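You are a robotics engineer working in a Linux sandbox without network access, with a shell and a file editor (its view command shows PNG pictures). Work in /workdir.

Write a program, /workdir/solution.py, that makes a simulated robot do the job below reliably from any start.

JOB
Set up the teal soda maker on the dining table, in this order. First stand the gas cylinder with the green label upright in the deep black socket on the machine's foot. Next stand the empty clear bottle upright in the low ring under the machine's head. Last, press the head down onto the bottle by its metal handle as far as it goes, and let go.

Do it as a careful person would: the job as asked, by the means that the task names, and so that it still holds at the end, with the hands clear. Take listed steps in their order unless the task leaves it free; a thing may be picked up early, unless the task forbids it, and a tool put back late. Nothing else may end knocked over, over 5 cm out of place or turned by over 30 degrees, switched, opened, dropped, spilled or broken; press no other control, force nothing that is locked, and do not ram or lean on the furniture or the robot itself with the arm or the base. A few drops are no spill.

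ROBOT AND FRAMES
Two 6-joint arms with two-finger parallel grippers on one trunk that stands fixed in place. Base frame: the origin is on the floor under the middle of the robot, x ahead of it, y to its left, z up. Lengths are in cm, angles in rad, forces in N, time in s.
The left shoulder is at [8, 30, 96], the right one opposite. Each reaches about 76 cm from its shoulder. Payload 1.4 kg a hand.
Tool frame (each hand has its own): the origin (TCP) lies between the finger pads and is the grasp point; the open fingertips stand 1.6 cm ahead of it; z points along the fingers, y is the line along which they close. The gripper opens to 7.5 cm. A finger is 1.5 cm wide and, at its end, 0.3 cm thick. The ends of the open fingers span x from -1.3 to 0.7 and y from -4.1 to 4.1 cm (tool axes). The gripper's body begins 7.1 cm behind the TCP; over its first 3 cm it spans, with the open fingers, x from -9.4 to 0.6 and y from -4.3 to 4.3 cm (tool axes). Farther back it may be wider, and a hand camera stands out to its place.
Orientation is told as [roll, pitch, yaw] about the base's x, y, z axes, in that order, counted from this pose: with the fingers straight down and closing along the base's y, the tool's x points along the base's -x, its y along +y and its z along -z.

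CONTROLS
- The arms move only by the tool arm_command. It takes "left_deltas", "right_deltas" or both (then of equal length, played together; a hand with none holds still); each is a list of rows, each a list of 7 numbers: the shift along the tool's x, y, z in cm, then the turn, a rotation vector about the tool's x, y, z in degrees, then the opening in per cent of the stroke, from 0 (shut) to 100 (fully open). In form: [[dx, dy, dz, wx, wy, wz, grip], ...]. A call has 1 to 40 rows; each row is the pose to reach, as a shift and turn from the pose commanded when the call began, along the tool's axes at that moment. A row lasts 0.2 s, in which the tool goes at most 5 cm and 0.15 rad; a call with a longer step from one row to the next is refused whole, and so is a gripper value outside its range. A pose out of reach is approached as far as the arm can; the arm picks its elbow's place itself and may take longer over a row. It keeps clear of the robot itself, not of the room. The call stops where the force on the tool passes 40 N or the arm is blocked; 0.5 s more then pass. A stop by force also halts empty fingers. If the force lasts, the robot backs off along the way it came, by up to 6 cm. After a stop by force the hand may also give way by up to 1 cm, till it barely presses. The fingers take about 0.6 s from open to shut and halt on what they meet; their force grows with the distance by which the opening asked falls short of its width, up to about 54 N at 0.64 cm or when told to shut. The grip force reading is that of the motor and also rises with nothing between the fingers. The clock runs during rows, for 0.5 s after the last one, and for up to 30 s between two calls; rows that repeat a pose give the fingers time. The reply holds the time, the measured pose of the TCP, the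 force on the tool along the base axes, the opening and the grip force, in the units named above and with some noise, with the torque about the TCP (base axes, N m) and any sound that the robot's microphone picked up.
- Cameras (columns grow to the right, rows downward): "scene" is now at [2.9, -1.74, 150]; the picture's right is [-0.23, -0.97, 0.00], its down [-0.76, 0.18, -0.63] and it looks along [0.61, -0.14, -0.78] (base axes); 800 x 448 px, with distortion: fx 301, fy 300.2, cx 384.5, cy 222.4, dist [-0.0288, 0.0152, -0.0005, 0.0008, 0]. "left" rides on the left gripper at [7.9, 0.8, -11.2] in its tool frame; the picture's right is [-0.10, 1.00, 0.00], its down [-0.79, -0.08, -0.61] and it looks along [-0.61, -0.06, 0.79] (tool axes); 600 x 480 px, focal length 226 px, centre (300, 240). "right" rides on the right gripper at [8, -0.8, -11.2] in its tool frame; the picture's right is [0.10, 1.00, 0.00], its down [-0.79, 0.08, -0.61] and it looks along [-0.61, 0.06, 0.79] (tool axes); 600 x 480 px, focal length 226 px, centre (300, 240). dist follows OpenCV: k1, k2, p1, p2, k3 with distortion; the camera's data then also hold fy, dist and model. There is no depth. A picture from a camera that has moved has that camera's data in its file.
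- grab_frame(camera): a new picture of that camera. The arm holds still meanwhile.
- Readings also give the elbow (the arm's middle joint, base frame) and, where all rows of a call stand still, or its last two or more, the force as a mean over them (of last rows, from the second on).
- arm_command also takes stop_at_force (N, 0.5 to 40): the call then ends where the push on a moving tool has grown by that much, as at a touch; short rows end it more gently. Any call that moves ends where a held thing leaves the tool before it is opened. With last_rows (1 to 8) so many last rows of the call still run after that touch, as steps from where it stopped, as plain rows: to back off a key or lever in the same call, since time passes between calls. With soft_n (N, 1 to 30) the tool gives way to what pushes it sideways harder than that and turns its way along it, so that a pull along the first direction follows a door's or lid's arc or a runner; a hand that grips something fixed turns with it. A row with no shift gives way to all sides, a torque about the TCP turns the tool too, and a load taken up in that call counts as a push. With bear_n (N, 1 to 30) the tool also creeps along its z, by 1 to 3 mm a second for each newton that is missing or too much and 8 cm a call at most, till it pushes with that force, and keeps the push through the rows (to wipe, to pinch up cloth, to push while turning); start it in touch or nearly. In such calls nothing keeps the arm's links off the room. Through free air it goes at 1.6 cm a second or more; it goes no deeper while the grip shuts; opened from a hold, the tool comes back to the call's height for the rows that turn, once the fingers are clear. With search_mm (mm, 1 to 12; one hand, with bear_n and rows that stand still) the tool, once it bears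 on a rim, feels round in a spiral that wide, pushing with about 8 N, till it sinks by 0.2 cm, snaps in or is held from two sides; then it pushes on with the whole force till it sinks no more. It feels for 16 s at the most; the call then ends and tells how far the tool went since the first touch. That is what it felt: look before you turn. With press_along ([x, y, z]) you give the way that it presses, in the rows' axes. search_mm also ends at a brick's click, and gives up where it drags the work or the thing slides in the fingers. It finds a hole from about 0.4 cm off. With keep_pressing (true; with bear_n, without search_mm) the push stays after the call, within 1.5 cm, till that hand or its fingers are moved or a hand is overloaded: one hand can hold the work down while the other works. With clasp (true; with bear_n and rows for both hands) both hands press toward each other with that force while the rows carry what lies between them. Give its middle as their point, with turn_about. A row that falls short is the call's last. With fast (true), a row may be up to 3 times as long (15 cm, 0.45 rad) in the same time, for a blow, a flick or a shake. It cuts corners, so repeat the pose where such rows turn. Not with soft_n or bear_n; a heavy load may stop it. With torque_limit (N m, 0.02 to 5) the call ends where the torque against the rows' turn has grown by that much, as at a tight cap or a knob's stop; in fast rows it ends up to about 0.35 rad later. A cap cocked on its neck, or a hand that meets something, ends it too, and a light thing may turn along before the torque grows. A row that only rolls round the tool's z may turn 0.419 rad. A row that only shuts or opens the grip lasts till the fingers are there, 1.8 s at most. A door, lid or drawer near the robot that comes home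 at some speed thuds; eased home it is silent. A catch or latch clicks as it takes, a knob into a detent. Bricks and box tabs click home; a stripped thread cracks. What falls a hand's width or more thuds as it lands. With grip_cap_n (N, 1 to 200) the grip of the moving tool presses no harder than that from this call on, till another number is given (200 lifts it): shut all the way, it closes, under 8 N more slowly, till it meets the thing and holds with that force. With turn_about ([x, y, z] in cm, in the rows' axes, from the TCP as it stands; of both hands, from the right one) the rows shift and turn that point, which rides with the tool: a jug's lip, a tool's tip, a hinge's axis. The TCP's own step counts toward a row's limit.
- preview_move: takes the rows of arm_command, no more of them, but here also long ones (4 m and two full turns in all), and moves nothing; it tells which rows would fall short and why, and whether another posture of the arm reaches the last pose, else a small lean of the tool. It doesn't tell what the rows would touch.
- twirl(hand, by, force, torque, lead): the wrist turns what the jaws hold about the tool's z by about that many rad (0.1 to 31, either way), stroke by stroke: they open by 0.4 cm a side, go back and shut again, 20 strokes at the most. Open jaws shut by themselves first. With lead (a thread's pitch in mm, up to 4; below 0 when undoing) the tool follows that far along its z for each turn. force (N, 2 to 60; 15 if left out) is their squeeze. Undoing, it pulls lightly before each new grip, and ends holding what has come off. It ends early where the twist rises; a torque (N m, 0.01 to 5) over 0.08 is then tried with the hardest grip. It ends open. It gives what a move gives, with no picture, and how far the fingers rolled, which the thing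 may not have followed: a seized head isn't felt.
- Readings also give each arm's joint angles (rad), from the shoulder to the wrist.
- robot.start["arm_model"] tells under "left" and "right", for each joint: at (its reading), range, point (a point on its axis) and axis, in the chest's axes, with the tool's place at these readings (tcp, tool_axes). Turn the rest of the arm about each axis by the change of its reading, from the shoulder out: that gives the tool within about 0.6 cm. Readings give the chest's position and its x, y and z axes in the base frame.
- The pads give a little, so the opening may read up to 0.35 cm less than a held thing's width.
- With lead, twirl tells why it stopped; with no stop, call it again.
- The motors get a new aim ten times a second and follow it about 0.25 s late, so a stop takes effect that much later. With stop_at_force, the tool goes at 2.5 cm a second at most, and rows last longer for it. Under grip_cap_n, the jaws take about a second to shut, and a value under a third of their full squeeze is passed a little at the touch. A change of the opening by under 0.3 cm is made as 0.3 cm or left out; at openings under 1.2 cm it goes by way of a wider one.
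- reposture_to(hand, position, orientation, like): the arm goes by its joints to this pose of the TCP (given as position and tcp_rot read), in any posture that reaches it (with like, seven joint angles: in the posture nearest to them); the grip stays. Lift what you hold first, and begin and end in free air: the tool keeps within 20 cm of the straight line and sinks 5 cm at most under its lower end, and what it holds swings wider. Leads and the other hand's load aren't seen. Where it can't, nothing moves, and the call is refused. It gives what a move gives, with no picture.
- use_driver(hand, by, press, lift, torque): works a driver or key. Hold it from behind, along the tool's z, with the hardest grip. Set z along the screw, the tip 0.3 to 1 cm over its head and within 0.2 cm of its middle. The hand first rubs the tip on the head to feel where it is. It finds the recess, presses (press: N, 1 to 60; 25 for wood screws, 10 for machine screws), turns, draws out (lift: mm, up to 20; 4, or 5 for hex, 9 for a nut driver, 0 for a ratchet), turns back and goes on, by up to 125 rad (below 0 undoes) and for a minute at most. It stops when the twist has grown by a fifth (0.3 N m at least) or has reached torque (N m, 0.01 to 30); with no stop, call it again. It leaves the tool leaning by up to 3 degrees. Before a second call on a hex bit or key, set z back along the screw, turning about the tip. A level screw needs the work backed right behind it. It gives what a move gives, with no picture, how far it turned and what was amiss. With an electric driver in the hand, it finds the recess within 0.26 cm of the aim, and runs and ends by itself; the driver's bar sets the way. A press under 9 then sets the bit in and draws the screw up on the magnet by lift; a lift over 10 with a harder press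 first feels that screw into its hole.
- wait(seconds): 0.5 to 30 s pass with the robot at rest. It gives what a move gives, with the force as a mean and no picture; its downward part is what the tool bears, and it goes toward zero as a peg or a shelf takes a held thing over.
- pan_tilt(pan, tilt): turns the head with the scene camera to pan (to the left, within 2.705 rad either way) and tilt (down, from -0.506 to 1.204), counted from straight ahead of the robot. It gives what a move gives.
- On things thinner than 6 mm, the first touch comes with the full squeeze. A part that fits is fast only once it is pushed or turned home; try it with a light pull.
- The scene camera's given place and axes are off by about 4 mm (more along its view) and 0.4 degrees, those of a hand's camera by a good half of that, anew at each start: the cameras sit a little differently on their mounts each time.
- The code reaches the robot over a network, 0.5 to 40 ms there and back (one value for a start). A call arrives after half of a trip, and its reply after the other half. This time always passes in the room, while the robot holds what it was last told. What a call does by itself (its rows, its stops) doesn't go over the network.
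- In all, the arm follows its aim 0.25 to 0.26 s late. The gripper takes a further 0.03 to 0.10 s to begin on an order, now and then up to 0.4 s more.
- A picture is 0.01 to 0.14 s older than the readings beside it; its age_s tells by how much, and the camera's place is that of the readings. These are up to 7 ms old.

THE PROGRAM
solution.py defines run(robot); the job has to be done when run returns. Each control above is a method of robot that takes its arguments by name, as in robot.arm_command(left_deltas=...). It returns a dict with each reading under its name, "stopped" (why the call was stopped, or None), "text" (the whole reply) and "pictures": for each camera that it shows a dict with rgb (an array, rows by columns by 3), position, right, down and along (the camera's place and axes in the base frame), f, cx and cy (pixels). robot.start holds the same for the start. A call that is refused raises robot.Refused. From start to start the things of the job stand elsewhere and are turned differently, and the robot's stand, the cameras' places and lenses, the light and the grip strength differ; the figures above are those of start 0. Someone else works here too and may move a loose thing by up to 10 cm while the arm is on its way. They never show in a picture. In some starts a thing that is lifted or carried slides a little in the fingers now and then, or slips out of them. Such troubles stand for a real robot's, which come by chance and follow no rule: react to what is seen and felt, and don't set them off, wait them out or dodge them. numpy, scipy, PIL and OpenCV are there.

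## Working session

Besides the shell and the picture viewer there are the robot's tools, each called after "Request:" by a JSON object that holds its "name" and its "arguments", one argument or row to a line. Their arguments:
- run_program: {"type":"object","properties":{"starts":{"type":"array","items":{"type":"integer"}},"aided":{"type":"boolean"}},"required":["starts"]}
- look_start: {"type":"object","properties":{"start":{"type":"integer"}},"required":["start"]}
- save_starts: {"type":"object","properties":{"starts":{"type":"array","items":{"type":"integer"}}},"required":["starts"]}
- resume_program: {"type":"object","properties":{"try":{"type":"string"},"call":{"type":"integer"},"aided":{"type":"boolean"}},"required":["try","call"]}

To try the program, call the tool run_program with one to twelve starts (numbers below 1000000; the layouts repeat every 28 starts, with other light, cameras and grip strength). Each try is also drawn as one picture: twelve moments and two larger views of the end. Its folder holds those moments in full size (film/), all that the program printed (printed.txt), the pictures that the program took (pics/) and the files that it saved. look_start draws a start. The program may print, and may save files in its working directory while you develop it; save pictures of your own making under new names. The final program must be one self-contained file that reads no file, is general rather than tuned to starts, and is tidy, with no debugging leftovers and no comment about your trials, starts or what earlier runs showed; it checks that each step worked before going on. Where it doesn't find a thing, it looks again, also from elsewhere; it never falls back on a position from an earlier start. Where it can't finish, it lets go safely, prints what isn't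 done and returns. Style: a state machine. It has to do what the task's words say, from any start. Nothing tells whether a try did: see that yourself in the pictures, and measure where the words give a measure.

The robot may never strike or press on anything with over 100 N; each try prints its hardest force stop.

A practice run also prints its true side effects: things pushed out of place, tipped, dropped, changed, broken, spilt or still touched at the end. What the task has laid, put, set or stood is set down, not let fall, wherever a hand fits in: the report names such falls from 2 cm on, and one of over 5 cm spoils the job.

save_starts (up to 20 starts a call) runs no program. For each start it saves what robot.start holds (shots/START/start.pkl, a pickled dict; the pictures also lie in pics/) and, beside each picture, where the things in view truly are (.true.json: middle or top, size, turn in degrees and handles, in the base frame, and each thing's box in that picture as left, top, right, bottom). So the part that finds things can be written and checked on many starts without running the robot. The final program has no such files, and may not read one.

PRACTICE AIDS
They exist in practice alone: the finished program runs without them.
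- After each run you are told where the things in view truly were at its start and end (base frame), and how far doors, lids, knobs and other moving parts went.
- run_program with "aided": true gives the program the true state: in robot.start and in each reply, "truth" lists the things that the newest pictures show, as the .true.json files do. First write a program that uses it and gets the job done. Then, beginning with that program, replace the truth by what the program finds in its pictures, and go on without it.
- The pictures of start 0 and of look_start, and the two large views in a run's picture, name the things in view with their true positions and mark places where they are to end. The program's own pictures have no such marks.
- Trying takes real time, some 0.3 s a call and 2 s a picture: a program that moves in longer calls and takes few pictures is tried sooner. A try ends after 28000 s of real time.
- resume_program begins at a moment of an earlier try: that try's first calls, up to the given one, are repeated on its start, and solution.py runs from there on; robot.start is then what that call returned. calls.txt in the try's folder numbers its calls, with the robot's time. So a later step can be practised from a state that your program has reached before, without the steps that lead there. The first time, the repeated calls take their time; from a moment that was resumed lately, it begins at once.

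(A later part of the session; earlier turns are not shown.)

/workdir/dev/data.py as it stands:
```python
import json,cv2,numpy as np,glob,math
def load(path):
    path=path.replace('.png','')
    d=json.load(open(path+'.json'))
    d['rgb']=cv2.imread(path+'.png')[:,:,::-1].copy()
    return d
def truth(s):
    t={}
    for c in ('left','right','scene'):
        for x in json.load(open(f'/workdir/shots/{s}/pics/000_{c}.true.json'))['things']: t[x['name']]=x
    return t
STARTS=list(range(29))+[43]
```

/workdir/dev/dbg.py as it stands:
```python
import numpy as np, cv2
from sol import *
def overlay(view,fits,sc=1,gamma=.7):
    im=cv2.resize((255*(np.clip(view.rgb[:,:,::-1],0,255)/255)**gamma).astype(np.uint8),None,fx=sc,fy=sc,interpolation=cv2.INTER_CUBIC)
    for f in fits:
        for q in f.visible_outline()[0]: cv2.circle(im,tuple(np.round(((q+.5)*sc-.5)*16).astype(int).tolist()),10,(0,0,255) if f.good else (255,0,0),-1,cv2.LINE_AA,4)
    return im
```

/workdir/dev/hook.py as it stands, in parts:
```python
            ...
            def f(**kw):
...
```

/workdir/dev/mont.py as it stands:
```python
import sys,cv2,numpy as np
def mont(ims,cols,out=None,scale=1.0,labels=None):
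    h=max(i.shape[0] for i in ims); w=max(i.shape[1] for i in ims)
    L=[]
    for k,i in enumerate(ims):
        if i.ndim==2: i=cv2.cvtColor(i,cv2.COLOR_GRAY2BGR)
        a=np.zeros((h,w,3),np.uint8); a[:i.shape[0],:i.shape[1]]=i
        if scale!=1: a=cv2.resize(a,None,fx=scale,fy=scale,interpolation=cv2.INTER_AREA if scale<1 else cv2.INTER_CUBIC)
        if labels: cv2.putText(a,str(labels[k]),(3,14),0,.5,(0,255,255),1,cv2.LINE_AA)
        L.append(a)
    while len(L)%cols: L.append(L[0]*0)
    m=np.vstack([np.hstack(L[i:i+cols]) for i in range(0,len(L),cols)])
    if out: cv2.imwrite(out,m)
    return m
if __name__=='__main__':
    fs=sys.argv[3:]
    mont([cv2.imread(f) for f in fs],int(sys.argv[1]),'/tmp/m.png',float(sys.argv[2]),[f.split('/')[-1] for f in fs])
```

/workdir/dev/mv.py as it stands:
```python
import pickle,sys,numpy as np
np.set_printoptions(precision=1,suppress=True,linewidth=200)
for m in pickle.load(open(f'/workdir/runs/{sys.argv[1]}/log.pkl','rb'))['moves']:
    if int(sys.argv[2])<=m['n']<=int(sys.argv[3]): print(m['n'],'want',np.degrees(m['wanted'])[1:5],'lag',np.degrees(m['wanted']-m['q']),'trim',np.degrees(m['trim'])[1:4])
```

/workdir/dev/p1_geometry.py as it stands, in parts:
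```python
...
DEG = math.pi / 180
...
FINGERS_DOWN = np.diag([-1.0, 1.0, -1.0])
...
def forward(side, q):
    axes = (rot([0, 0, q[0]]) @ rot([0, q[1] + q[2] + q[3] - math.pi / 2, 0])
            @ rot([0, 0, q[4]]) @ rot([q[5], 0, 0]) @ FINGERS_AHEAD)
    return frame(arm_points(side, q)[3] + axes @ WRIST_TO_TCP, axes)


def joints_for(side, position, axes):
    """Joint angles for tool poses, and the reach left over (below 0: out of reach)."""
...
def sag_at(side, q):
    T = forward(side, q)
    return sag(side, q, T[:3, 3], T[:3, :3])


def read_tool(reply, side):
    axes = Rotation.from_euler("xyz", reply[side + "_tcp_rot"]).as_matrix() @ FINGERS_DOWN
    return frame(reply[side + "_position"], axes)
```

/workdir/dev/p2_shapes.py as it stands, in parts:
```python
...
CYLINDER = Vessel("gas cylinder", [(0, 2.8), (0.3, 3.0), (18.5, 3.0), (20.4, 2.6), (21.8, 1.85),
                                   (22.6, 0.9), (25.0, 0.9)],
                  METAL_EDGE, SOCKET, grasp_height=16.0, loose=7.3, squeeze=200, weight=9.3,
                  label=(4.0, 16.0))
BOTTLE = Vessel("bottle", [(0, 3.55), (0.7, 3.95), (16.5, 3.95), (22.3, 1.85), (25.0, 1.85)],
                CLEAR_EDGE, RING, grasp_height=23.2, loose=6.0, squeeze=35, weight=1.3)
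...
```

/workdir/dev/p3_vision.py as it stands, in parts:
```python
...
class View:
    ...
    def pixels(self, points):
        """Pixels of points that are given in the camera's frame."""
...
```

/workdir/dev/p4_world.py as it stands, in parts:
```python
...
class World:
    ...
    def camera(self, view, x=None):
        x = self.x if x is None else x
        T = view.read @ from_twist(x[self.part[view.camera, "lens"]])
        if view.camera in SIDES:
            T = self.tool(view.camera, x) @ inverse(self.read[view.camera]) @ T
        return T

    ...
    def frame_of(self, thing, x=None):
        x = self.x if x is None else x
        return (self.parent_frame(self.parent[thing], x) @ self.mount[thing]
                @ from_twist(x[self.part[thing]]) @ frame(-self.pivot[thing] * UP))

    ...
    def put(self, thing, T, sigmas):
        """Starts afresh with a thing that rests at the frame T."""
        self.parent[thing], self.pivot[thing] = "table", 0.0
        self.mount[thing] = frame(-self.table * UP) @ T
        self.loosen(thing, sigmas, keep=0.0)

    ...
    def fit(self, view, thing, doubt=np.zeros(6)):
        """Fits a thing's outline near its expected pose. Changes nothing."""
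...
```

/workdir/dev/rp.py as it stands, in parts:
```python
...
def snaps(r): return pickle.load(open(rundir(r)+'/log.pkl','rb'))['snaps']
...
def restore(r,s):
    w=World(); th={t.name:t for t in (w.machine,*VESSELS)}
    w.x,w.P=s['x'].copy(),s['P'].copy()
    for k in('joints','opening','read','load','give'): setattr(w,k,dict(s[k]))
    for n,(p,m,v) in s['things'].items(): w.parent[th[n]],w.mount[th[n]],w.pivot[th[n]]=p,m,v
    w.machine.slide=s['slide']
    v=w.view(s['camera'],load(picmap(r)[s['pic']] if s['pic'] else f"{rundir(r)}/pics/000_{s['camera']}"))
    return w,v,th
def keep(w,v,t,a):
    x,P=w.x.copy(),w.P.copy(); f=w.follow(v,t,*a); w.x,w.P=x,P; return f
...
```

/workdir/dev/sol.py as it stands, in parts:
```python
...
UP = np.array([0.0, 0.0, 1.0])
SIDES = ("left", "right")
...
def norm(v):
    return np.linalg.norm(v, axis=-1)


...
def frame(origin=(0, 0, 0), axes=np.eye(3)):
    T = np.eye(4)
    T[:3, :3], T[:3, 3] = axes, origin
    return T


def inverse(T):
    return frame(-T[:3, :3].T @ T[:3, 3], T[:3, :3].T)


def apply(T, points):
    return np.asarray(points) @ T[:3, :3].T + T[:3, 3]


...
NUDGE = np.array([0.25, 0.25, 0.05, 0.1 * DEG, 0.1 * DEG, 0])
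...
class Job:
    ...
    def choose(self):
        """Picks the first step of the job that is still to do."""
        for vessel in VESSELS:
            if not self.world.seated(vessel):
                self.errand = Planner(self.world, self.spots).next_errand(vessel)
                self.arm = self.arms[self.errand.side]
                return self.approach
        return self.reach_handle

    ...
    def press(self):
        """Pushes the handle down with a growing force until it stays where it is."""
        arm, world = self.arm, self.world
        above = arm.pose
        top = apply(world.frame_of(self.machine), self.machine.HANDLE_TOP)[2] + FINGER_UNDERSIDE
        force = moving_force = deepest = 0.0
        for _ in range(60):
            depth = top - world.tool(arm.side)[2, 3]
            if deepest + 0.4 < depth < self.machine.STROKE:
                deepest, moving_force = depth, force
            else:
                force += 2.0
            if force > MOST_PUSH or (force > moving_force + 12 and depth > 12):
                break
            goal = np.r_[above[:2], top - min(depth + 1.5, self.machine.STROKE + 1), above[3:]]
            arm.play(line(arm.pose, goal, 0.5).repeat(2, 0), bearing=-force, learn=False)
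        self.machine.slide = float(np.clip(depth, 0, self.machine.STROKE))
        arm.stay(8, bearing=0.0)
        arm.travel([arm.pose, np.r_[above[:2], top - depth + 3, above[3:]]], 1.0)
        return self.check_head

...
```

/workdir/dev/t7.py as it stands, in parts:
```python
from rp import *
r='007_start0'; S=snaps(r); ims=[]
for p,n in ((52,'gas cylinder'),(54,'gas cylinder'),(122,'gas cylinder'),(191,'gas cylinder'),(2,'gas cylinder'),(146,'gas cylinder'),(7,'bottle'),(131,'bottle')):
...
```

```bash
cd /workdir/dev; grep -c . ../runs/008_start8/log.txt; grep '==\|XX' ../runs/008_start8/log.txt | cut -c1-150 | head -50; python3 mv.py 008_start7 95 140
```

```text
404
== begin call 0 t 0.0
== survey call 0 t 0.0
== choose call 2 t 5.2
== approach call 2 t 5.2 left bottle dip 15 [49.67 21.29 76.35]
== grasp call 7 t 20.2
== lift call 17 t 28.6
== carry call 22 t 33.3
== set_down call 32 t 42.9
== let_go call 38 t 48.7
== survey call 45 t 58.5
== choose call 47 t 59.5
== approach call 47 t 59.5 right gas cylinder dip 15 [49.96  1.14 78.5 ]
== grasp call 51 t 67.9
== lift call 60 t 75.3
== carry call 64 t 80.3
== set_down call 86 t 103.2
== let_go call 108 t 119.3
== survey call 116 t 129.6
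== choose call 118 t 130.8
== approach call 118 t 130.8 left bottle dip 8 [65.85  1.17 78.41]
== grasp call 123 t 142.4
== lift call 133 t 151.2
== carry call 137 t 155.5
== set_down call 154 t 171.3
  XX Setback('the left hand does not get to its place')
== recover call 168 t 180.9
== lift call 168 t 180.9
  XX Setback('the left hand does not get to its place')
== recover call 176 t 188.7
== lift call 176 t 188.7
== carry call 185 t 196.2
  XX Setback('the left hand does not get to its place')
== recover call 192 t 201.5
== lift call 192 t 201.5
  XX Setback('the left hand does not get to its place')
== recover call 200 t 208.6
== lift call 200 t 208.6
  XX Setback('the left hand does not get to its place')
== recover call 208 t 215.8
== lift call 208 t 215.8
  XX Setback('the left hand does not get to its place')
== recover call 216 t 222.9
== lift call 216 t 222.9
  XX Setback('the left hand does not get to its place')
== recover call 224 t 230.0
== lift call 224 t 230.0
== carry call 233 t 237.1
  XX Setback('the left hand does not get to its place')
== recover call 240 t 242.2
== lift call 240 t 242.2
95 want [ 13.2 119.4 -22.9 -47.7] lag [ 0.2  0.3 -0.4  0.8 -0.5  0.3] trim [-0.3  0.2  0.9]
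97 want [ 13.2 119.3 -22.9 -47.7] lag [ 0.1  0.3 -0.3 -0.1 -0.4  0.1] trim [-0.1 -0.1  1.5]
98 want [ 17.6 113.  -19.5 -50.6] lag [-0.1  0.   0.6 -0.7  0.1 -0.4] trim [ 0.1 -0.3  1.5]
99 want [ 22.2 106.1 -15.4 -53.6] lag [ 0.1  0.1 -0.3  0.3 -0.3  0.3] trim [0.1 0.1 1. ]
100 want [ 26.4  99.1  -9.9 -57.3] lag [-0.2  0.1  0.1 -0.3  0.  -0.1] trim [ 0.2 -0.   1.2]
101 want [ 30.2  92.   -2.8 -61.4] lag [ 0.1 -0.  -0.  -0.1  0.1 -0.2] trim [0.3 0.1 0.9]
102 want [ 34.6  83.7   6.4 -65.3] lag [-0.   0.1 -0.5  0.5  0.3  0.2] trim [0.3 0.  0.9]
103 want [ 40.   73.1  18.6 -68.8] lag [-0.2  0.2 -0.2 -0.   0.3  0.2] trim [ 0.3 -0.4  1.3]
104 want [ 44.7  63.9  29.  -70.9] lag [ 0.1  0.1 -0.2  0.2 -0.1  0.3] trim [ 0.4 -0.5  1.2]
105 want [ 50.9  51.5  42.3 -72.7] lag [-0.1 -0.1  0.4 -0.4  0.2 -0.4] trim [ 0.5 -0.7  1.4]
107 want [ 51.   51.4  42.6 -72.6] lag [-0.  -0.3 -0.1 -1.1  0.2 -0.7] trim [ 0.4 -0.4  1.1]
108 want [ 51.   51.4  42.6 -72.6] lag [-0.1  0.3 -1.7  2.3  0.2  1.1] trim [ 0.2 -0.4  0.6]
109 want [ 51.   51.4  42.6 -72.6] lag [-0.  -0.1  0.7 -1.6  0.2 -0.9] trim [ 0.3 -1.7  2.3]
110 want [ 51.   51.4  42.6 -72.6] lag [ 0.  -0.   0.4 -1.2  0.1 -0.4] trim [ 0.3 -1.4  1.5]
111 want [ 51.   51.4  42.6 -72.6] lag [ 0.  -0.2  0.6 -0.3  0.1 -0.3] trim [ 0.3 -1.1  0.9]
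112 want [ 51.   51.4  42.6 -72.6] lag [ 0.   0.2 -0.4  1.   0.1  0.9] trim [ 0.1 -0.7  0.7]
115 want [ 50.6  52.3  42.3 -72.8] lag [ 0.  -0.1 -0.5  0.  -0.1  0.2] trim [ 0.2 -1.   1.4]
116 want [ 50.6  52.3  42.3 -72.8] lag [ 0.1 -0.   2.3 -1.9  0.  -1. ] trim [ 0.1 -1.4  1.5]
117 want [ 50.6  52.3  42.3 -72.8] lag [-0.1 -0.   2.3 -1.9 -0.  -0.9] trim [ 0.1 -0.1  0. ]
118 want [ 50.6  52.3  42.3 -72.8] lag [ 0.  -0.  -0.4  1.1 -0.   0.5] trim [ 0.1  1.1 -0.9]
119 want [ 50.6  52.3  42.3 -72.8] lag [-0.   0.2 -1.1  1.6 -0.1  0.8] trim [ 0.1  0.8 -0.1]
120 want [ 50.6  52.2  42.3 -72.8] lag [-0.  -0.4  0.8 -1.8  0.  -0.8] trim [0.2 0.2 0.7]
123 want [ 50.5  52.6  42.  -72.8] lag [-0.  -0.5  1.2 -0.4 -0.  -0.2] trim [ 0.   0.8 -0.7]
124 want [ 50.6  54.   40.6 -72.8] lag [ 0.  -0.2 -1.3  0.9 -0.1  0.2] trim [-0.3  1.4 -0.9]
125 want [ 50.6  55.3  39.2 -72.8] lag [-0.   0.6 -0.7  2.2  0.2 -0.2] trim [-0.4  0.4 -0.2]
126 want [ 50.8  56.5  37.8 -72.8] lag [-0.1  0.5  0.3  1.   0.5 -0.3] trim [ 0.  -0.1  1.4]
127 want [ 50.9  57.6  36.5 -72.8] lag [-0.1  1.   0.3  1.4  0.9  0.7] trim [0.3 0.1 2.1]
128 want [ 51.2  58.7  35.2 -72.8] lag [-0.1  1.1  1.1  0.3  1.5  0.1] trim [1.1 0.4 3.2]
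129 want [ 51.2  58.7  35.2 -72.8] lag [-0.1  0.8  0.8  0.5  1.4 -0.7] trim [1.1 0.4 3.2]
131 want [ 51.2  58.7  35.2 -72.8] lag [ 0.1  1.4 -0.7  3.6  3.4  0.8] trim [ 0.   0.8 -0.7]
132 want [ 50.5  52.6  42.  -72.8] lag [ 0.2  0.2 -0.2  0.5  1.2  0.1] trim [ 0.   0.8 -0.7]
134 want [ 48.7  59.3  31.2 -76.4] lag [ 0.1  0.  -2.2  2.3 -1.   1.1] trim [ 0.1  0.7 -0.3]
135 want [ 48.7  59.3  31.2 -76.4] lag [ 0.1 -0.2  1.  -2.4 -0.8 -1.3] trim [ 0.1 -0.4  0.8]
136 want [ 48.7  59.3  31.2 -76.4] lag [-0.2 -0.  -0.3  1.1 -0.1  0.9] trim [-0.1  0.1 -0.3]
137 want [ 48.7  59.3  31.2 -76.4] lag [ 0.   0.6 -0.5  0.2  0.3  0.6] trim [-0.1 -0.1  0.2]
138 want [ 48.7  59.3  31.2 -76.4] lag [-0.   0.4 -0.1  0.9  0.2  0.6] trim [ 0.3 -0.3  0.3]
139 want [ 48.7  59.3  31.2 -76.4] lag [ 0.1 -0.1  0.2 -0.   0.1 -0.2] trim [ 0.5 -0.4  1. ]
```

```bash
cd /workdir/runs/008_start7; ls; sed -n 114,118p calls.txt | cut -c1-400; sed -n 3,4p calls.txt | wc
```

```text
calls.txt
film
film.png
log.pkl
log.txt
pics
printed.txt
solution.py
114 128.6 s grab_frame
115 129.5 s arm_command
116 130.3 s arm_command
117 131.0 s arm_command
118 131.7 s arm_command
      2       8      42
```

```bash
cd /workdir/dev; cat > ex4.py <<'EOF'

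def run(robot):
    np.set_printoptions(precision=2, suppress=True, linewidth=200)
    def show(tag, r):
        T = read_tool(r, 'right'); q = joints_for('right', T[:3,3], T[:3,:3])[0]
        print(tag, r['time_s'], T[:3,3], q/DEG, r['right_contact_force'])
    show('start', robot.start)
    for k in range(6): show('wait', robot.wait(seconds=0.5+0.03*k))
    r = robot.grab_frame(camera='right'); print(list(r.keys()))
    for k in range(3): show('zero', robot.arm_command(right_deltas=[[0,0,0,0,0,0,0]]))
    for d in (0.2,0.2,0.2,0.2,-0.2,-0.2,-0.2,-0.2,-0.2,-0.2):
        show('x%+.1f' % d, robot.arm_command(right_deltas=[[d,0,0,0,0,0,0]]))
        show('  wait', robot.wait(seconds=0.5))
EOF
cat p1_geometry.py ex4.py > ../solution.py
```

```text
(no output)
```

Request:
{"name": "resume_program", "arguments": {
  "try": "008_start7",
  "call": 116,
  "aided": true
}}

```text
start 7: the program ran to its end; ended at 156 s after 30 calls; force stops 0; side effects: gas is still touched; soda head was not taken as far as it goes; picture: runs/009_start7/film.png
truly, at the start (base frame, cm): gas cylinder middle [76.9, -8.0, 88.5], turned -90.0 degrees; gas cylinder bay top [49.8, 6.0, 78.2], turned 180.0 degrees; soda bottle middle [31.4, -12.7, 88.5], turned -162.0 degrees; soda maker head middle [57.7, 6.8, 118.7], slid to 0.09 (shut 0.0, open 13.1); soda maker middle [58.0, 6.0, 99.7], turned 180.0 degrees
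truly, at the end (base frame, cm): gas cylinder middle [49.9, 6.1, 94.8], turned -130.0 degrees; gas cylinder bay top [49.8, 6.0, 78.2], turned 180.0 degrees; soda bottle middle [53.4, 26.0, 88.5], turned -106.0 degrees; soda maker head middle [57.7, 6.8, 118.7], slid to 0.09 (shut 0.0, open 13.1); soda maker middle [58.0, 6.0, 99.7], turned 180.0 degrees; fizz key middle [65.5, 6.4, 121.0], slid to -0.0 (shut 0.0, open 0.3); ballpoint pen middle [79.2, 2.8, 76.5], turned -42.0 degrees
truly, parts that move: soda maker head slides from 0 (shut) to 131 (open) mm: 0.9 at the start, 0.9 to 0.9 on the way, 0.9 at the end; fizz key slides from 0 (shut) to 3 (open) mm: -0 at the start, -0 to -0 on the way, -0 at the end
t 134.5 [49.65  6.33 99.89] [ 54.86  50.46  50.2   43.75 -72.76  57.11] [2.4, 5.6, -8.4]
wait 135.6 [49.65  6.33 99.89] [ 54.86  50.46  50.2   43.75 -72.76  57.11] [1.3, 5.7, -7.5]
wait 136.8 [49.65  6.33 99.89] [ 54.86  50.46  50.2   43.75 -72.76  57.11] [0.8, 5.6, -7.8]
['stopped', 'text', 'taken', 'truth', 'pictures']
zero 137.6 [49.65  6.33 99.89] [ 54.86  50.46  50.2   43.75 -72.76  57.11] [2.2, 5.2, -7.7]
zero 138.3 [49.65  6.33 99.89] [ 54.86  50.46  50.2   43.75 -72.76  57.11] [1.3, 5.6, -7.5]
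zero 139.0 [49.65  6.33 99.89] [ 54.86  50.46  50.2   43.75 -72.76  57.11] [1.8, 6.0, -8.1]
x+0.2 139.7 [49.56  6.41 99.84] [ 54.99  50.56  50.07  44.   -72.79  57.29] [-3.0, -9.6, -11.1]
  wait 140.7 [49.61  6.37 99.86] [ 54.92  50.59  49.97  44.05 -72.79  57.26] [-1.0, -1.6, -10.0]
x+0.2 141.4 [49.54  6.33 99.8 ] [ 54.96  50.5   50.2   44.17 -72.78  57.32] [-2.8, -6.7, -12.0]
  wait 142.5 [49.53  6.33 99.81] [ 54.97  50.49  50.19  44.21 -72.78  57.35] [-3.0, -5.4, -11.4]
x+0.2 143.2 [49.57  6.31 99.81] [ 54.91  50.54  50.05  44.37 -72.71  57.58] [3.6, 10.6, -7.0]
  wait 144.2 [49.55  6.33 99.78] [ 54.93  50.48  50.24  44.18 -72.69  57.5 ] [0.2, 3.6, -8.6]
x+0.2 144.9 [49.49  6.42 99.71] [ 55.05  50.67  50.02  44.44 -72.76  57.82] [-0.6, -3.7, -9.3]
  wait 145.9 [49.51  6.4  99.73] [ 55.01  50.37  50.6   43.75 -72.68  57.41] [-0.8, 2.2, -8.4]
x-0.2 146.6 [49.54  6.33 99.69] [ 54.95  50.73  49.92  44.64 -72.75  57.84] [-0.7, -1.9, -8.4]
  wait 147.6 [49.53  6.34 99.7 ] [ 54.96  50.47  50.41  44.07 -72.7   57.56] [0.4, 2.1, -7.4]
x-0.2 148.4 [49.56  6.29 99.69] [ 54.9   50.48  50.4   44.12 -72.69  57.56] [1.8, 8.4, -7.4]
  wait 149.4 [49.55  6.3  99.67] [ 54.92  50.76  49.87  44.76 -72.77  57.93] [1.3, 5.1, -8.4]
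x-0.2 150.1 [49.55  6.3  99.67] [ 54.92  50.76  49.87  44.76 -72.77  57.93] [0.2, 2.0, -9.8]
  wait 151.1 [49.55  6.3  99.67] [ 54.92  50.76  49.87  44.76 -72.77  57.93] [1.0, 1.5, -8.5]
x-0.2 151.8 [49.56  6.25 99.65] [ 54.87  50.6   50.2   44.46 -72.68  57.6 ] [-2.5, -7.8, -12.9]
  wait 152.8 [49.56  6.25 99.66] [ 54.87  50.35  50.69  43.88 -72.62  57.27] [-1.4, -4.0, -11.4]
x-0.2 153.5 [49.56  6.21 99.67] [ 54.87  50.65  50.09  44.6  -72.78  57.48] [-4.1, -9.7, -11.4]
  wait 154.6 [49.57  6.2  99.69] [ 54.85  50.47  50.42  44.21 -72.74  57.28] [-1.6, -1.0, -11.2]
x-0.2 155.3 [49.61  6.12 99.7 ] [ 54.76  50.51  50.3   44.3  -72.69  56.82] [1.0, 4.2, -10.0]
  wait 156.3 [49.61  6.12 99.7 ] [ 54.76  50.51  50.3   44.3  -72.69  56.82] [0.7, 3.6, -9.2]
```

```bash
cd /workdir/dev; for s in 5 6; do grep -B14 -m1 '!!' ../runs/008_start$s/log.txt | sed 's/  */ /g; s/ zero .*//; s/ lag \[[^]]*\]//' | cut -c1-170; echo; done; grep -h 'grip' ../runs/008_start[1-7]/log.txt | awk '{print}' | wc -l
```

```text
 fit 0.45/70 d0.5 142 left bot table [-8.34 20.27 0.07] tilt [-0.29 0.22] ERR [-0.1 -0.08 0.07] true tilt 0
 m 143 l 1 [49.8 21.4 99. ] err [ 0.01 0.02 -0.02] b0.0 w 7.5 Fz 0.7 T [-8.3 20.4 0. ] 0
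 m 144 l 4 [49.7 21.4 98.8] err [-0.07 -0.06 -0.16] b0.0 w 3.78 Fz -0.2 T [-8.4 20.3 0. ] 0
 m 145 l 3 [49.8 21.4 98.8] err [-0.06 -0.04 -0.16] b0.0 w 3.76 Fz 0.7 T [-8.4 20.3 0. ] 0
== lift call 145 t 164.7
 m 146 l 8 [49.9 21.4 99.1] err [ 0.13 -0.04 0.1 ] b1.2 w 3.76 Fz -1.6 T [-8.1 20.3 0.2] 1
 m 147 l 5 [ 49.9 21.4 102.4] err [ 0.07 -0.07 0.03] b1.3 w 3.76 Fz -6.1 T [-8.1 20.3 3.5] 1
 m 148 l 1 [ 49.9 21.5 102.4] err [0.06 0.04 0.06] b1.3 w 3.76 Fz -3.3 T [-8.1 20.3 3.5] 1
 fit 0.73/97 d1.0 149 left mac [57.98 1.46 76.24] 0.0
 fit 0.55/44 d0.6 149 left bot left [-7.91 20.3 3.68] tilt [-1.09 0.07] grip [-0.05 -0.01 22.97] ERR [-0.05 0.02 0.17] true tilt 1
== carry call 149 t 169.1
 fit 0.55/286 d0.9 150 scene mac [58.09 1.45 76.24] 0.0
 BAD 0.32/155 d0.1 150 scene gas table [-8.5 0.2 2.22] tilt [-0.07 -0.03] ERR [-0.12 -0.01 0.02] true tilt 0
 m 151 l 1 [ 50.1 21.4 102.6] err [0.02 0.06 0.4 ] b1.3 w 3.76 Fz -4.3 T [-8.1 20.3 3.7] 0
 !! 152 stopped in row 5 (left hand): the held thing left the tool; the commanded pose is now the measured one 1.9]

 fit 0.43/77 d2.1 134 left bot table [-3.55 19.43 0.04] tilt [-0.22 0.02] ERR [0.2 0.13 0.04] true tilt 0
 m 135 l 3 [ 49.9 16.6 100.6] err [0.09 0.04 0.21] b0.0 w 7.51 Fz 0.8 T [-3.8 19.3 0. ] 0
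 fit 0.81/67 d0.5 136 left mac [57.23 -3.94 76.16] 0.1
 fit 0.44/71 d0.7 136 left bot table [-3.74 19.45 0.04] tilt [-0.23 0.05] ERR [0.01 0.17 0.04] true tilt 0
 m 137 l 5 [ 53.9 15.3 100.4] err [-0.05 -0. -0.06] b0.0 w 7.51 Fz 0.8 T [-3.8 19.3 0. ] 0
 fit 0.83/62 d0.4 138 left mac [57.23 -3.94 76.16] 0.1
 fit 0.47/69 d0.8 138 left bot table [-3.75 19.4 0.05] tilt [-0.16 0.15] ERR [0.02 0.14 0.05] true tilt 0
 m 139 l 1 [ 54. 15.2 100.2] err [ 0.07 -0.07 -0.27] b0.0 w 7.51 Fz -2.9 T [-3.8 19.3 0. ] 0
 m 140 l 1 [ 54. 15.2 100.3] err [ 0.07 -0.03 -0.21] b0.0 w 7.51 Fz -1.9 T [-3.8 19.3 0. ] 0
 m 141 l 1 [ 53.9 15.2 100.5] err [-0.01 -0.11 0.07] b0.0 w 7.51 Fz -0.3 T [-3.8 19.3 0. ] 0
 m 142 l 4 [ 54. 15.3 100.6] err [0.01 0.04 0.15] b0.0 w 3.67 Fz -2.2 T [-3.8 19.1 0. ] 0
 m 143 l 3 [ 53.9 15.2 100.6] err [-0.04 -0.08 0.17] b0.0 w 3.67 Fz 0.3 T [-3.8 19.1 0. ] 0
== lift call 143 t 158.2
 m 144 l 8 [ 53.9 15.2 100.8] err [-0.09 -0.11 0.32] b1.2 w 3.67 Fz -3.4 T [-3.8 19.1 0.1] 0
 !! 145 stopped in row 5 (left hand): the held thing left the tool; the commanded pose is now the measured one 18]

185
```

```bash
cd /workdir/dev; cat > t8.py <<'EOF'
# support of real and phantom seated vessels
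from rp import *
import collections
res=collections.defaultdict(list)
for r in ['007_start0']+[f'008_start{k}' for k in range(1,8)]:
    S=snaps(r); seen=set()
    for s in S:
        if s['pic'] in seen or not s['pic'] or s['state'] not in('survey','let_go','check_head','reach_handle','approach'): continue
        seen.add(s['pic']); s=[a for a in S if a['pic']==s['pic']][-1]
        w,v,th=restore(r,s); M=w.frame_of(w.machine); tm=s['truth']['soda maker']
        for ves,name in((CYLINDER,'gas cylinder'),(BOTTLE,'soda bottle')):
            c=np.array(s['truth'][name]['centre']); real=norm(c-[tm['centre'][0]+ves.holder.floor[0],tm['centre'][1],90.7])<1.2
            if w.parent.get(ves) in SIDES: continue
            x,P,old=w.x.copy(),w.P.copy(),(dict(w.parent),dict(w.mount),dict(w.pivot))
            w.put(ves,frame(apply(M,ves.holder.floor)),NUDGE); f=w.fit(v,ves)
            w.x,w.P=x,P; w.parent,w.mount,w.pivot=old
            if f.count>=25: res[ves.name,v.camera,s['state'] if v.camera!='scene' else '',bool(real)].append('%d/%d'%(100*f.support,f.count))
for k in sorted(res): print(k,' '.join(res[k][:24]))
EOF
python3 t8.py
```

```text
('bottle', 'left', 'approach', False) 13/143 7/108 13/45 13/111 16/111 11/105 15/108 14/118 9/98 7/91 5/55 4/59 11/93
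('bottle', 'left', 'check_head', True) 41/88 48/89 53/88 48/84 38/89 32/87
('bottle', 'left', 'let_go', True) 48/150 49/154 46/152 53/150 55/164 50/161 40/154
('bottle', 'right', 'let_go', False) 12/65 10/62 11/61 11/62 15/76
('bottle', 'scene', '', False) 17/72 17/72 4/47 19/73 19/73 8/63 17/73 18/74 9/76 6/80 19/73 7/72 7/76 6/79 18/73 7/71 8/76 5/78 18/73 7/71 9/76 5/79 18/73 7/71
('bottle', 'scene', '', True) 67/47 57/59 62/62 58/54 67/51 69/67 72/46
('gas cylinder', 'left', 'approach', False) 5/151 4/160 21/66 5/162 6/152 7/161 9/135 5/103
('gas cylinder', 'left', 'approach', True) 38/140 43/134 48/126 53/128 54/125 53/119 43/144 44/142 53/137
('gas cylinder', 'left', 'check_head', True) 36/130 47/133 50/132 49/131 44/135 45/136
('gas cylinder', 'left', 'let_go', True) 40/159 37/158 47/163 51/156 50/158 46/163 45/155
('gas cylinder', 'right', 'let_go', True) 42/143 48/143 33/141 41/138 41/141 41/141 45/164 39/142
('gas cylinder', 'scene', '', False) 12/163 12/163 10/151 10/151 14/170 15/170 12/167 12/167 12/163 12/163 12/166 12/166 10/155 10/155 16/170 17/170
('gas cylinder', 'scene', '', True) 30/122 27/157 29/111 31/155 31/93 34/82 29/83 32/113 29/154 31/157 27/156 27/153 29/154 27/157 26/156 28/153 31/154 29/157 26/156 28/153 27/155 27/157 27/156 28/153
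```

```bash
cd /workdir/dev; cat > ex4.py <<'EOF'

def run(robot):
    np.set_printoptions(precision=2, suppress=True, linewidth=200)
    def show(tag, r):
        T = read_tool(r, 'right'); q = joints_for('right', T[:3,3], T[:3,:3])[0]
        t = [t for t in r['truth'] if t['name']=='gas cylinder']
        print(tag, r['time_s'], T[:3,3], q/DEG, r['right_contact_force'], r['stopped'], t and (t[0]['centre'], t[0].get('tilt'))); return q
    q = show('start', robot.start)
    print(robot.start['right_joint angles'], q.round(4).tolist())
    r = robot.arm_command(right_deltas=[[-0.3*k,0,0,0,0,0,0] for k in range(1,6)], stop_at_force=0.5); show('stop', r); print(r['text'][:200])
    show('wait', robot.wait(seconds=1))
    show('zero', robot.arm_command(right_deltas=[[0,0,0,0,0,0,0]]))
    T = forward('right', q - 9.3*sag_at('right', q))
    try:
        r = robot.reposture_to(hand='right', position=T[:3,3].tolist(), orientation=Rotation.from_matrix(T[:3,:3] @ FINGERS_DOWN).as_euler('xyz').tolist(), like=r['right_joint angles']); show('repost', r)
    except robot.Refused as e: print(e)
    show('zero', robot.arm_command(right_deltas=[[0,0,0,0,0,0,0]]))
EOF
cat p1_geometry.py ex4.py > ../solution.py
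```

```text
(no output)
```

Request:
{"name": "resume_program", "arguments": {
  "try": "008_start7",
  "call": 116,
  "aided": true
}}

```text
start 7: the program ran to its end; ended at 135 s after 5 calls; force stops 0; side effects: gas is still touched; soda head was not taken as far as it goes; picture: runs/010_start7/film.png
truly, at the start (base frame, cm): gas cylinder middle [76.9, -8.0, 88.5], turned -90.0 degrees; gas cylinder bay top [49.8, 6.0, 78.2], turned 180.0 degrees; soda bottle middle [31.4, -12.7, 88.5], turned -162.0 degrees; soda maker head middle [57.7, 6.8, 118.7], slid to 0.09 (shut 0.0, open 13.1); soda maker middle [58.0, 6.0, 99.7], turned 180.0 degrees
truly, at the end (base frame, cm): gas cylinder middle [50.0, 6.3, 93.5], turned -130.0 degrees; gas cylinder bay top [49.8, 6.0, 78.2], turned 180.0 degrees; soda bottle middle [53.4, 26.0, 88.5], turned -106.0 degrees; soda bottle seat top [65.5, 6.0, 78.2], turned 180.0 degrees; soda maker head middle [57.7, 6.8, 118.7], slid to 0.1 (shut 0.0, open 13.1); soda maker middle [58.0, 6.0, 99.7], turned 180.0 degrees; fizz key middle [65.5, 6.4, 120.9], slid to -0.0 (shut 0.0, open 0.3); ballpoint pen middle [79.2, 2.8, 76.5], turned -42.0 degrees
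truly, parts that move: soda maker head slides from 0 (shut) to 131 (open) mm: 0.9 at the start, 0.9 to 1 on the way, 1 at the end; fizz key slides from 0 (shut) to 3 (open) mm: -0 at the start, -0 to -0 on the way, -0 at the end
start 130.3 [49.66  6.32 99.87] [ 54.85  50.71  49.73  44.3  -72.81  57.38] [1.0, 6.7, -5.9] None ([50.0, 6.4, 95.0], 1)
[0.958, 0.881, 0.0, 0.874, 0.768, 2.84, 0.998] [0.9574, 0.885, 0.8679, 0.7731, -1.2708, 1.0015]
stop 130.9 [49.16  6.63 97.53] [ 54.91  51.09  52.    44.06 -69.31  56.41] [-3.6, -8.2, -5.2] stopped in row 1 (right hand): the force on the tool changed by as much as was asked; the commanded pose now lies on the row's line, as far along as the tool got ([49.1, 6.4, 92.9], 4)
time_s: 130.9
left_position: [34.66, 35.9, 105.11]
left_tcp_rot: [0.007, -0.712, -0.681]
left_contact_force: [0.7, 0.2, 0.3]
left_wrist_torque: [0.0, -0.01, 0.0]
left_grip_width: 6.05
left_finger_forc
wait 132.4 [49.15  6.62 97.53] [ 54.92  51.23  51.69  44.49 -69.38  56.71] [-3.0, -9.0, -4.8] None ([49.1, 6.4, 92.9], 4)
zero 133.2 [49.15  6.61 97.53] [ 54.92  51.2   51.75  44.44 -69.38  56.7 ] [-2.5, -7.6, -5.7] None ([49.1, 6.4, 92.9], 4)
repost 133.9 [49.69  6.33 98.42] [ 54.88  51.46  51.6   42.27 -73.08  56.71] [5.2, 14.5, -8.1] None ([50.0, 6.2, 93.5], 1)
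zero 134.6 [49.72  6.38 98.42] [ 54.87  51.64  51.21  42.57 -72.99  56.94] [3.5, 8.8, -9.9] None ([50.0, 6.3, 93.5], 1)
```

```bash
cd /workdir/dev; grep -h 'BAD.* mac' ../runs/00[78]_start*/log.txt | cut -c1-40 | head -20; python3 - <<'EOF'
from rp import *
for r in ['007_start0']+[f'008_start{k}' for k in range(1,9)]:
    S=snaps(r)
    print(r,*[(c,round(min(s['support'] for s in S if s['thing']=='machine' and s['camera']==c and s['count']>=25),2)) for c in('scene','left','right')])
EOF
for s in 1 2 3 4 5 6 7; do grep -h '== lift\|grip \[' ../runs/008_start$s/log.txt | sed 's/== lift.*/|/; s/.*grip \[\(.*\)\] ERR.*/\1/; s/.*grip \[\(.*\)\]/\1/' | awk '{printf "%s ", ($3==""?"|":sprintf("%.1f",$3))}'; echo; done
```

```text
   BAD 0.40/112 d1.2 0 left mac [53.11  
   BAD 0.16/105 d1.2 9 left mac [53.11  
   BAD 0.11/107 d0.8 12 left mac [53.14 
   BAD 0.14/92 d0.9 14 left mac [53.15  
   BAD 0.18/106 d1.0 23 left mac [53.15 
   BAD 0.31/127 d0.8 30 left mac [53.17 
   BAD 0.33/91 d0.6 34 left mac [53.17  
   BAD 0.32/88 d0.7 40 left mac [53.17  
   BAD 0.74/22 d0.6 54 right mac [53.16 
   BAD 0.67/19 d1.5 57 right mac [53.14 
   BAD 0.68/19 d1.7 60 right mac [53.14 
   BAD 0.66/23 d1.4 67 right mac [53.15 
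   BAD 0.32/103 d0.8 80 right mac [53.16
   BAD 0.37/68 d0.8 131 left mac [53.2  
   BAD 0.39/84 d1.4 138 left mac [53.19 
   BAD 0.32/99 d0.8 145 left mac [53.19 
   BAD 0.39/70 d0.9 151 left mac [53.24 
   BAD 0.32/35 d0.6 183 left mac [53.26 
   BAD 0.36/196 d1.5 191 left mac [53.26
   BAD 0.34/106 d0.3 196 left mac [53.3 
007_start0 ('scene', np.float64(0.51)) ('left', np.float64(0.11)) ('right', np.float64(0.32))
008_start1 ('scene', np.float64(0.53)) ('left', np.float64(0.35)) ('right', np.float64(0.41))
008_start2 ('scene', np.float64(0.41)) ('left', np.float64(0.5)) ('right', np.float64(0.45))
008_start3 ('scene', np.float64(0.5)) ('left', np.float64(0.36)) ('right', np.float64(0.36))
008_start4 ('scene', np.float64(0.52)) ('left', np.float64(0.43)) ('right', np.float64(0.48))
008_start5 ('scene', np.float64(0.52)) ('left', np.float64(0.37)) ('right', np.float64(0.43))
008_start6 ('scene', np.float64(0.53)) ('left', np.float64(0.43)) ('right', np.float64(0.49))
008_start7 ('scene', np.float64(0.57)) ('left', np.float64(0.38)) ('right', np.float64(0.45))
008_start8 ('scene', np.float64(0.54)) ('left', np.float64(0.41)) ('right', np.float64(0.51))
| 23.1 23.1 23.1 23.2 23.2 | 16.0 16.0 16.0 16.0 16.0 16.0 16.0 16.1 16.1 | 23.1 23.1 23.1 23.1 23.1 23.1 23.1 23.0 
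| 23.1 23.1 23.1 23.1 23.1 | 17.0 17.0 17.0 17.0 17.0 17.0 17.0 17.0 17.0 
| 23.5 23.5 23.5 23.7 | 16.3 16.3 16.3 16.4 16.4 16.4 16.4 16.4 16.4 | 23.2 23.1 23.1 23.1 23.1 23.1 23.1 23.1 23.1 23.1 23.1 23.1 23.1 23.0 23.0 23.0 23.0 23.0 23.0 23.0 
| 23.2 23.2 23.1 23.1 | 15.7 15.6 15.7 15.7 15.7 15.7 15.7 15.7 15.7 | 23.1 23.1 23.1 23.1 23.1 23.1 23.1 23.0 
| 23.2 23.2 23.2 23.3 | 15.6 15.6 15.6 16.0 16.0 16.0 16.0 16.0 16.0 | 23.0 | 23.2 23.1 23.1 23.1 23.1 23.1 23.1 23.1 
| 23.2 23.2 23.2 23.3 | 15.7 15.8 15.8 16.3 16.3 16.3 16.3 16.4 16.5 | | 23.4 23.4 23.1 23.3 23.3 23.5 23.5 23.3 23.3 23.3 23.3 23.3 23.3 23.2 23.3 23.3 23.3 23.3 23.3 23.3 23.3 23.7 23.7 24.0 24.0 23.5 23.4 23.4 23.4 23.5 23.5 23.4 
| 23.4 23.4 23.3 23.3 23.3 | 16.3 16.3 16.3 16.3 16.3 16.3 16.3 16.3 16.3 16.2 16.2 16.3 16.3 16.2 16.3 | 23.0 22.9 22.9 23.0 23.0 23.0 23.0 23.0 
```

```bash
cd /workdir/dev; grep '==\|XX' ../runs/008_start6/log.txt | tail -12 | cut -c1-80; ./lg 008_start6 186 232 lag | grep -v ' mac ' | cut -c1-150
```

```text
== choose call 149 t 169.7
== approach call 149 t 169.7 left bottle dip 0 [64.79 -3.88 78.33]
== grasp call 153 t 177.1
== lift call 163 t 185.4
== carry call 167 t 189.7
== set_down call 182 t 203.4
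== let_go call 279 t 275.3
== survey call 287 t 285.2
== choose call 289 t 286.5
== reach_handle call 289 t 286.5
== press call 293 t 292.5
== check_head call 314 t 324.1
 m 186 l 1 [65. -3.5 103.7] err [-0.11 0.02 -0.25] lag [-0. 0.1 -0.1 -0.9 0.2 0.3] b1.3 w 3.57 Fz -1.6 T [7.2 0.2 2.7] 2
 m 187 l 1 [65.1 -3.5 103.4] err [-0. -0. -0.51] lag [0. 0.2 -1.3 0.6 -0.2 -0.2] b1.3 w 3.57 Fz -1.4 T [7.5 0.2 2.3] 2
 m 188 l 1 [65. -3.4 104.5] err [-0.04 0.07 0.59] lag [-0.1 0.4 0.1 0.5 0.1 0.2] b1.3 w 3.57 Fz -0.2 T [7.7 0.1 3.6] 3
 fit 0.75/44 d1.3 189 scene bot left [7.92 -1.21 3.92] tilt [-1.31 2.9] grip [0.12 0.03 23.3] ERR [-0.06 -0.67 0.3] tt 3
 BAD 0.00/11 d0.0 190 right bot left [7.92 -1.21 3.91] tilt [-1.3 2.9] grip [0.12 0.03 23.3] ERR [-0.06 -0.68 0.29] tt 3
 m 191 l 1 [65. -3.6 104.2] err [-0.05 -0.08 -0.04] lag [0. -0.8 1.7 -1.1 0.5 -0.2] b1.3 w 3.57 Fz -3.1 T [7.4 0.9 3.2] 1
 fit 0.73/52 d1.5 192 scene bot left [7.36 0.14 3.26] tilt [-0.01 -0.09] grip [0.21 0.02 23.48] ERR [-0.04 -0.78 0.06] tt 1
 BAD 0.00/7 d0.0 193 right bot left [7.36 0.14 3.26] tilt [-0.01 -0.09] grip [0.21 0.02 23.48] ERR [-0.14 -0.78 0.06] tt 1
 m 194 l 1 [65.1 -3.7 104.] err [0.07 -0.03 -0.36] lag [0. -0.1 -0.5 0.4 -0.3 0.2] b1.3 w 3.57 Fz -2.3 T [7.4 0.7 2.9] 1
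 m 195 l 2 [65. -3.7 103.7] err [-0. -0. -0.08] lag [0. 0. -0.2 -0. -0. -0.] b1.3 w 3.57 Fz -0.3 T [7.4 0.7 2.6] 1
 m 196 l 2 [65. -3.7 103.5] err [-0.06 0.01 0.35] lag [0. 0.5 -0.3 -0. -0.1 0.1] b1.3 w 3.57 Fz -0.3 T [7.4 0.7 2.4] 1
 m 197 l 8 [64.9 -3.7 103.2] err [-0.19 -0.05 0.09] lag [0.1 0.9 -1.7 0.9 -0. -0.1] b-1.0 w 3.57 Fz -0.3 T [7.4 0.6 2.2] 1
 fit 0.40/41 d1.3 198 left bot left [7.4 -0.08 2.89] tilt [-0.47 -0.13] grip [0.29 0.03 23.3] ERR [-0.11 -0.7 0.69] tt 1
 m 199 l 8 [64.8 -3.8 103.3] err [-0.26 -0.13 0.18] lag [0.2 1.4 -2.6 2. -0.2 0.2] b1.3 w 3.57 Fz -1.1 T [7.3 0.5 2.2] 0
 m 200 l 3 [65. -3.7 104.5] err [-0.05 -0.03 0.06] lag [0. 0.6 -1.4 1.5 -0.1 0.1] b1.3 w 3.57 Fz -2.4 T [7.4 0.5 3.5] 1
 fit 0.44/41 d1.3 201 left bot left [7.51 -0.04 4.07] tilt [-0.47 -0.08] grip [0.3 0.04 23.29] ERR [0. -0.56 0.57] tt 1
 m 202 l 1 [64.7 -3.4 103.5] err [-0.03 -0.04 -0.4] lag [0.1 0.3 -1.2 0.2 -0.4 -0.3] b1.3 w 3.57 Fz -1.0 T [7. 0.5 2.3] 0
 m 203 l 1 [64.7 -3.5 104.2] err [-0.03 -0.11 0.25] lag [0.1 0.1 0.1 0.3 -0.2 0.4] b1.3 w 3.57 Fz 0.7 T [7.1 0.4 3.2] 1
 m 204 l 1 [64.7 -3.5 104.] err [-0.04 -0.09 0.08] lag [0.1 -0.1 0.2 0.1 -0.1 0.5] b1.3 w 3.57 Fz 0.3 T [7. 0.4 3.] 0
 m 205 l 1 [64.8 -3.4 103.2] err [-0.02 -0.05 -0.71] lag [0.1 0. -1.3 0.7 -0.1 -0.4] b1.3 w 3.57 Fz 1.9 T [7. 0.5 2.2] 0
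 m 206 l 1 [64.7 -3.3 103.7] err [-0.04 0.04 -0.24] lag [-0. 0.1 -0.3 -0.8 -0.1 -0.3] b1.3 w 3.57 Fz -1.9 T [6.9 0.6 2.7] 0
 m 207 l 1 [64.8 -3.4 104.1] err [0.03 0.02 0.16] lag [-0.1 -0.6 1.1 0.2 0.5 0.4] b1.3 w 3.57 Fz -0.2 T [7.2 0.5 3.1] 1
 fit 0.70/48 d2.5 208 scene bot left [7.27 -0.3 3.7] tilt [-0.58 1.02] grip [0.28 0.04 23.3] ERR [-0.05 -0.58 0.59] tt 1
 BAD 0.00/9 d0.0 209 right bot left [7.27 -0.3 3.7] tilt [-0.57 1.02] grip [0.28 0.04 23.3] ERR [-0.05 -0.58 0.59] tt 1
 m 210 l 1 [64.8 -3.2 103.9] err [-0.05 -0. -0.06] lag [0. 0.3 -0.7 0.2 -0.1 -0.2] b1.3 w 3.57 Fz -3.6 T [7.1 0.8 2.8] 0
 fit 0.69/51 d1.3 211 scene bot left [7.03 0.11 3.44] tilt [-0.16 0.26] grip [0.27 0.04 23.31] ERR [-0.1 -0.63 0.64] tt 0
 BAD 0.00/9 d0.0 212 right bot left [7.03 0.11 3.44] tilt [-0.16 0.27] grip [0.28 0.04 23.31] ERR [-0.1 -0.63 0.64] tt 0
 m 213 l 1 [64.8 -3.2 104.] err [-0.08 -0.04 -0.04] lag [0. 0.4 -1. 0.9 -0.1 0.3] b1.3 w 3.57 Fz 0.1 T [7.1 0.8 2.9] 0
 m 214 l 2 [64.9 -3.3 103.6] err [0.02 -0.11 0.17] lag [0.1 -0.1 0.5 -0.2 -0.1 -0.2] b1.3 w 3.57 Fz 2.4 T [7.3 0.8 2.5] 1
 m 215 l 2 [64.9 -3.2 103.2] err [0.01 -0.05 0.48] lag [0. 0.1 -0. 1.6 0. 0.8] b1.3 w 3.57 Fz 3.2 T [7.3 0.7 2.3] 1
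 m 216 l 8 [64.9 -3.2 103.1] err [0.03 0.03 0.3] lag [-0.1 0. -0.2 1.4 0.1 0.6] b-1.0 w 3.57 Fz 2.6 T [7.3 0.8 2.3] 1
 fit 0.38/41 d0.9 217 left bot left [7.52 0.06 2.84] tilt [-1.01 0.53] grip [0.26 0.05 23.23] ERR [0. -0.62 0.54] tt 1
 m 218 l 8 [64.8 -3.2 103.2] err [-0.03 0.01 0.45] lag [-0. 0.4 -0.8 2.2 0.1 0.8] b1.3 w 3.57 Fz 1.5 T [7.3 0.8 2.3] 1
 m 219 l 3 [64.8 -3.1 104.2] err [-0.1 0.07 0.18] lag [-0. 0.5 -0.6 0. 0.1 -0.] b1.3 w 3.57 Fz -3.3 T [7. 0.8 3.2] 0
 fit 0.44/41 d0.9 220 left bot left [7.03 0.4 3.82] tilt [-0.15 -0.17] grip [0.27 0.05 23.26] ERR [0. -0.43 0.62] tt 0
 m 221 l 1 [65.2 -3.6 103.7] err [0.07 0.22 -0.24] lag [-0.2 0. -0.6 0.4 0.1 0.5] b1.3 w 3.57 Fz -1.4 T [7.5 0.6 2.7] 0
 m 222 l 1 [65.2 -3.9 104.3] err [0.01 -0.07 0.34] lag [0.1 -0.3 1.2 -0.6 -0. -0.2] b1.3 w 3.57 Fz -0.1 T [7.7 0.5 3.1] 0
 m 223 l 1 [65.2 -3.7 103.3] err [0.01 0.13 -0.62] lag [-0.1 0.1 -1.2 0.5 0.2 -0.1] b1.3 w 3.57 Fz -4.0 T [7.5 0.5 2.2] 0
 m 224 l 1 [65.1 -3.8 105.3] err [-0.11 0.07 1.33] lag [-0. 0.8 1. -0.7 -0. -0.] b1.3 w 3.57 Fz -0.4 T [7.6 0.4 4.1] 1
 m 225 l 1 [65.2 -4. 103.6] err [0.02 -0.07 -0.35] lag [0. -0.2 -0.4 0.7 0.1 -0.1] b1.3 w 3.57 Fz -1.7 T [7.6 0.3 2.6] 0
 m 226 l 1 [65.1 -4. 103.6] err [-0.09 -0.11 -0.35] lag [0.1 0. -0.6 0.1 -0.1 0.3] b1.3 w 3.57 Fz -1.5 T [7.3 0.3 2.4] 0
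 fit 0.67/48 d0.7 227 scene bot left [7.01 -0.43 3.15] tilt [0.69 -0.02] grip [0.29 0.05 23.27] ERR [-0.14 -0.74 0.75] tt 0
 BAD 0.00/8 d0.0 228 right bot left [7.01 -0.43 3.15] tilt [0.69 -0.02] grip [0.29 0.05 23.27] ERR [-0.14 -0.74 0.75] tt 0
 m 229 l 1 [65.1 -4. 103.5] err [-0.05 -0.01 -0.49] lag [0. 0.1 -0.8 0.1 0.1 -0.2] b1.3 w 3.57 Fz -0.6 T [7.4 0.3 2.5] 0
 m 230 l 1 [65.1 -4.2 104.2] err [-0.03 -0.21 0.17] lag [0.2 -0.8 2.1 -1.4 0. -0.3] b1.3 w 3.57 Fz -0.3 T [7.6 0.3 3.] 0
 m 231 l 1 [65.2 -3.6 103.5] err [0.02 0.37 -0.49] lag [-0.3 1. -2.5 0.6 -0.1 -0.] b1.3 w 3.57 Fz -1.2 T [7.2 0.4 2.3] 1
 m 232 l 1 [65. -3.9 104.] err [-0.12 0.09 0.02] lag [-0. 1.5 -3.1 2. -0.1 0.1] b1.3 w 3.57 Fz -1.3 T [7.5 0.3 3.1] 1
```

```bash
cd /workdir/dev; cat dbg.py mont.py; ./lg 008_start6 163 186 | grep 'fit\|BAD' | cut -c1-150; python3 - <<'EOF'
from rp import *
r='008_start6'; S=snaps(r); ims=[]
for p in (192,211,198):
    fs=[]
    for s in [s for s in S if s['pic']==p]:
        w,v,th=restore(r,s); fs.append(keep(w,v,th[s['thing']],s['args']))
    c=v.pixels(apply(inverse(w.camera(v))@w.frame_of(BOTTLE),12*UP)).astype(int); k=5 if v.camera=='scene' else 1.25
    for f in ([],fs):
        im=overlay(v,f,k)
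        ims.append(im[(c[1]-60)*5:(c[1]+60)*5,(c[0]-30)*5:(c[0]+30)*5] if k==5 else im[:, 225:525])
cv2.imwrite('/tmp/m.png',np.concatenate(ims,1))
EOF
```

```text
import numpy as np, cv2
from sol import *
def overlay(view,fits,sc=1,gamma=.7):
    im=cv2.resize((255*(np.clip(view.rgb[:,:,::-1],0,255)/255)**gamma).astype(np.uint8),None,fx=sc,fy=sc,interpolation=cv2.INTER_CUBIC)
    for f in fits:
        for q in f.visible_outline()[0]: cv2.circle(im,tuple(np.round(((q+.5)*sc-.5)*16).astype(int).tolist()),10,(0,0,255) if f.good else (255,0,0),-1,cv2.LINE_AA,4)
    return im
import sys,cv2,numpy as np
def mont(ims,cols,out=None,scale=1.0,labels=None):
    h=max(i.shape[0] for i in ims); w=max(i.shape[1] for i in ims)
    L=[]
    for k,i in enumerate(ims):
        if i.ndim==2: i=cv2.cvtColor(i,cv2.COLOR_GRAY2BGR)
        a=np.zeros((h,w,3),np.uint8); a[:i.shape[0],:i.shape[1]]=i
        if scale!=1: a=cv2.resize(a,None,fx=scale,fy=scale,interpolation=cv2.INTER_AREA if scale<1 else cv2.INTER_CUBIC)
        if labels: cv2.putText(a,str(labels[k]),(3,14),0,.5,(0,255,255),1,cv2.LINE_AA)
        L.append(a)
    while len(L)%cols: L.append(L[0]*0)
    m=np.vstack([np.hstack(L[i:i+cols]) for i in range(0,len(L),cols)])
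    if out: cv2.imwrite(out,m)
    return m
if __name__=='__main__':
    fs=sys.argv[3:]
    mont([cv2.imread(f) for f in fs],int(sys.argv[1]),'/tmp/m.png',float(sys.argv[2]),[f.split('/')[-1] for f in fs])
 fit 0.80/95 d0.5 167 left mac [57.23 -3.87 76.15] 0.1
 fit 0.56/41 d1.0 167 left bot left [-3.78 18.9 3.3] tilt [-0.07 0.07] grip [0.16 0.03 23.39] ERR [0.01 0.21 0.1] tt 0
 fit 0.59/282 d0.3 168 scene mac [57.26 -3.88 76.15] 0.1
 BAD 0.29/158 d0.2 168 scene gas table [-8.09 -0.21 2.22] tilt [-0.19 0.01] ERR [0.07 -0.11 0.02] tt 0
 fit 0.59/70 d1.1 173 left mac [57.26 -3.87 76.14] 0.1
 fit 0.38/40 d0.8 173 left bot left [2.11 9.18 3.55] tilt [-0.51 -0.05] grip [0.12 0.03 23.41] ERR [-0.01 -0.14 0.35] tt 2
 fit 0.66/44 d2.3 182 left mac [57.26 -3.85 76.13] 0.1
 fit 0.49/40 d1.2 182 left bot left [7.76 0.62 3.22] tilt [-0.02 -2.05] grip [0.15 0.02 23.11] ERR [-0.05 -0.33 0.81] tt 1
```

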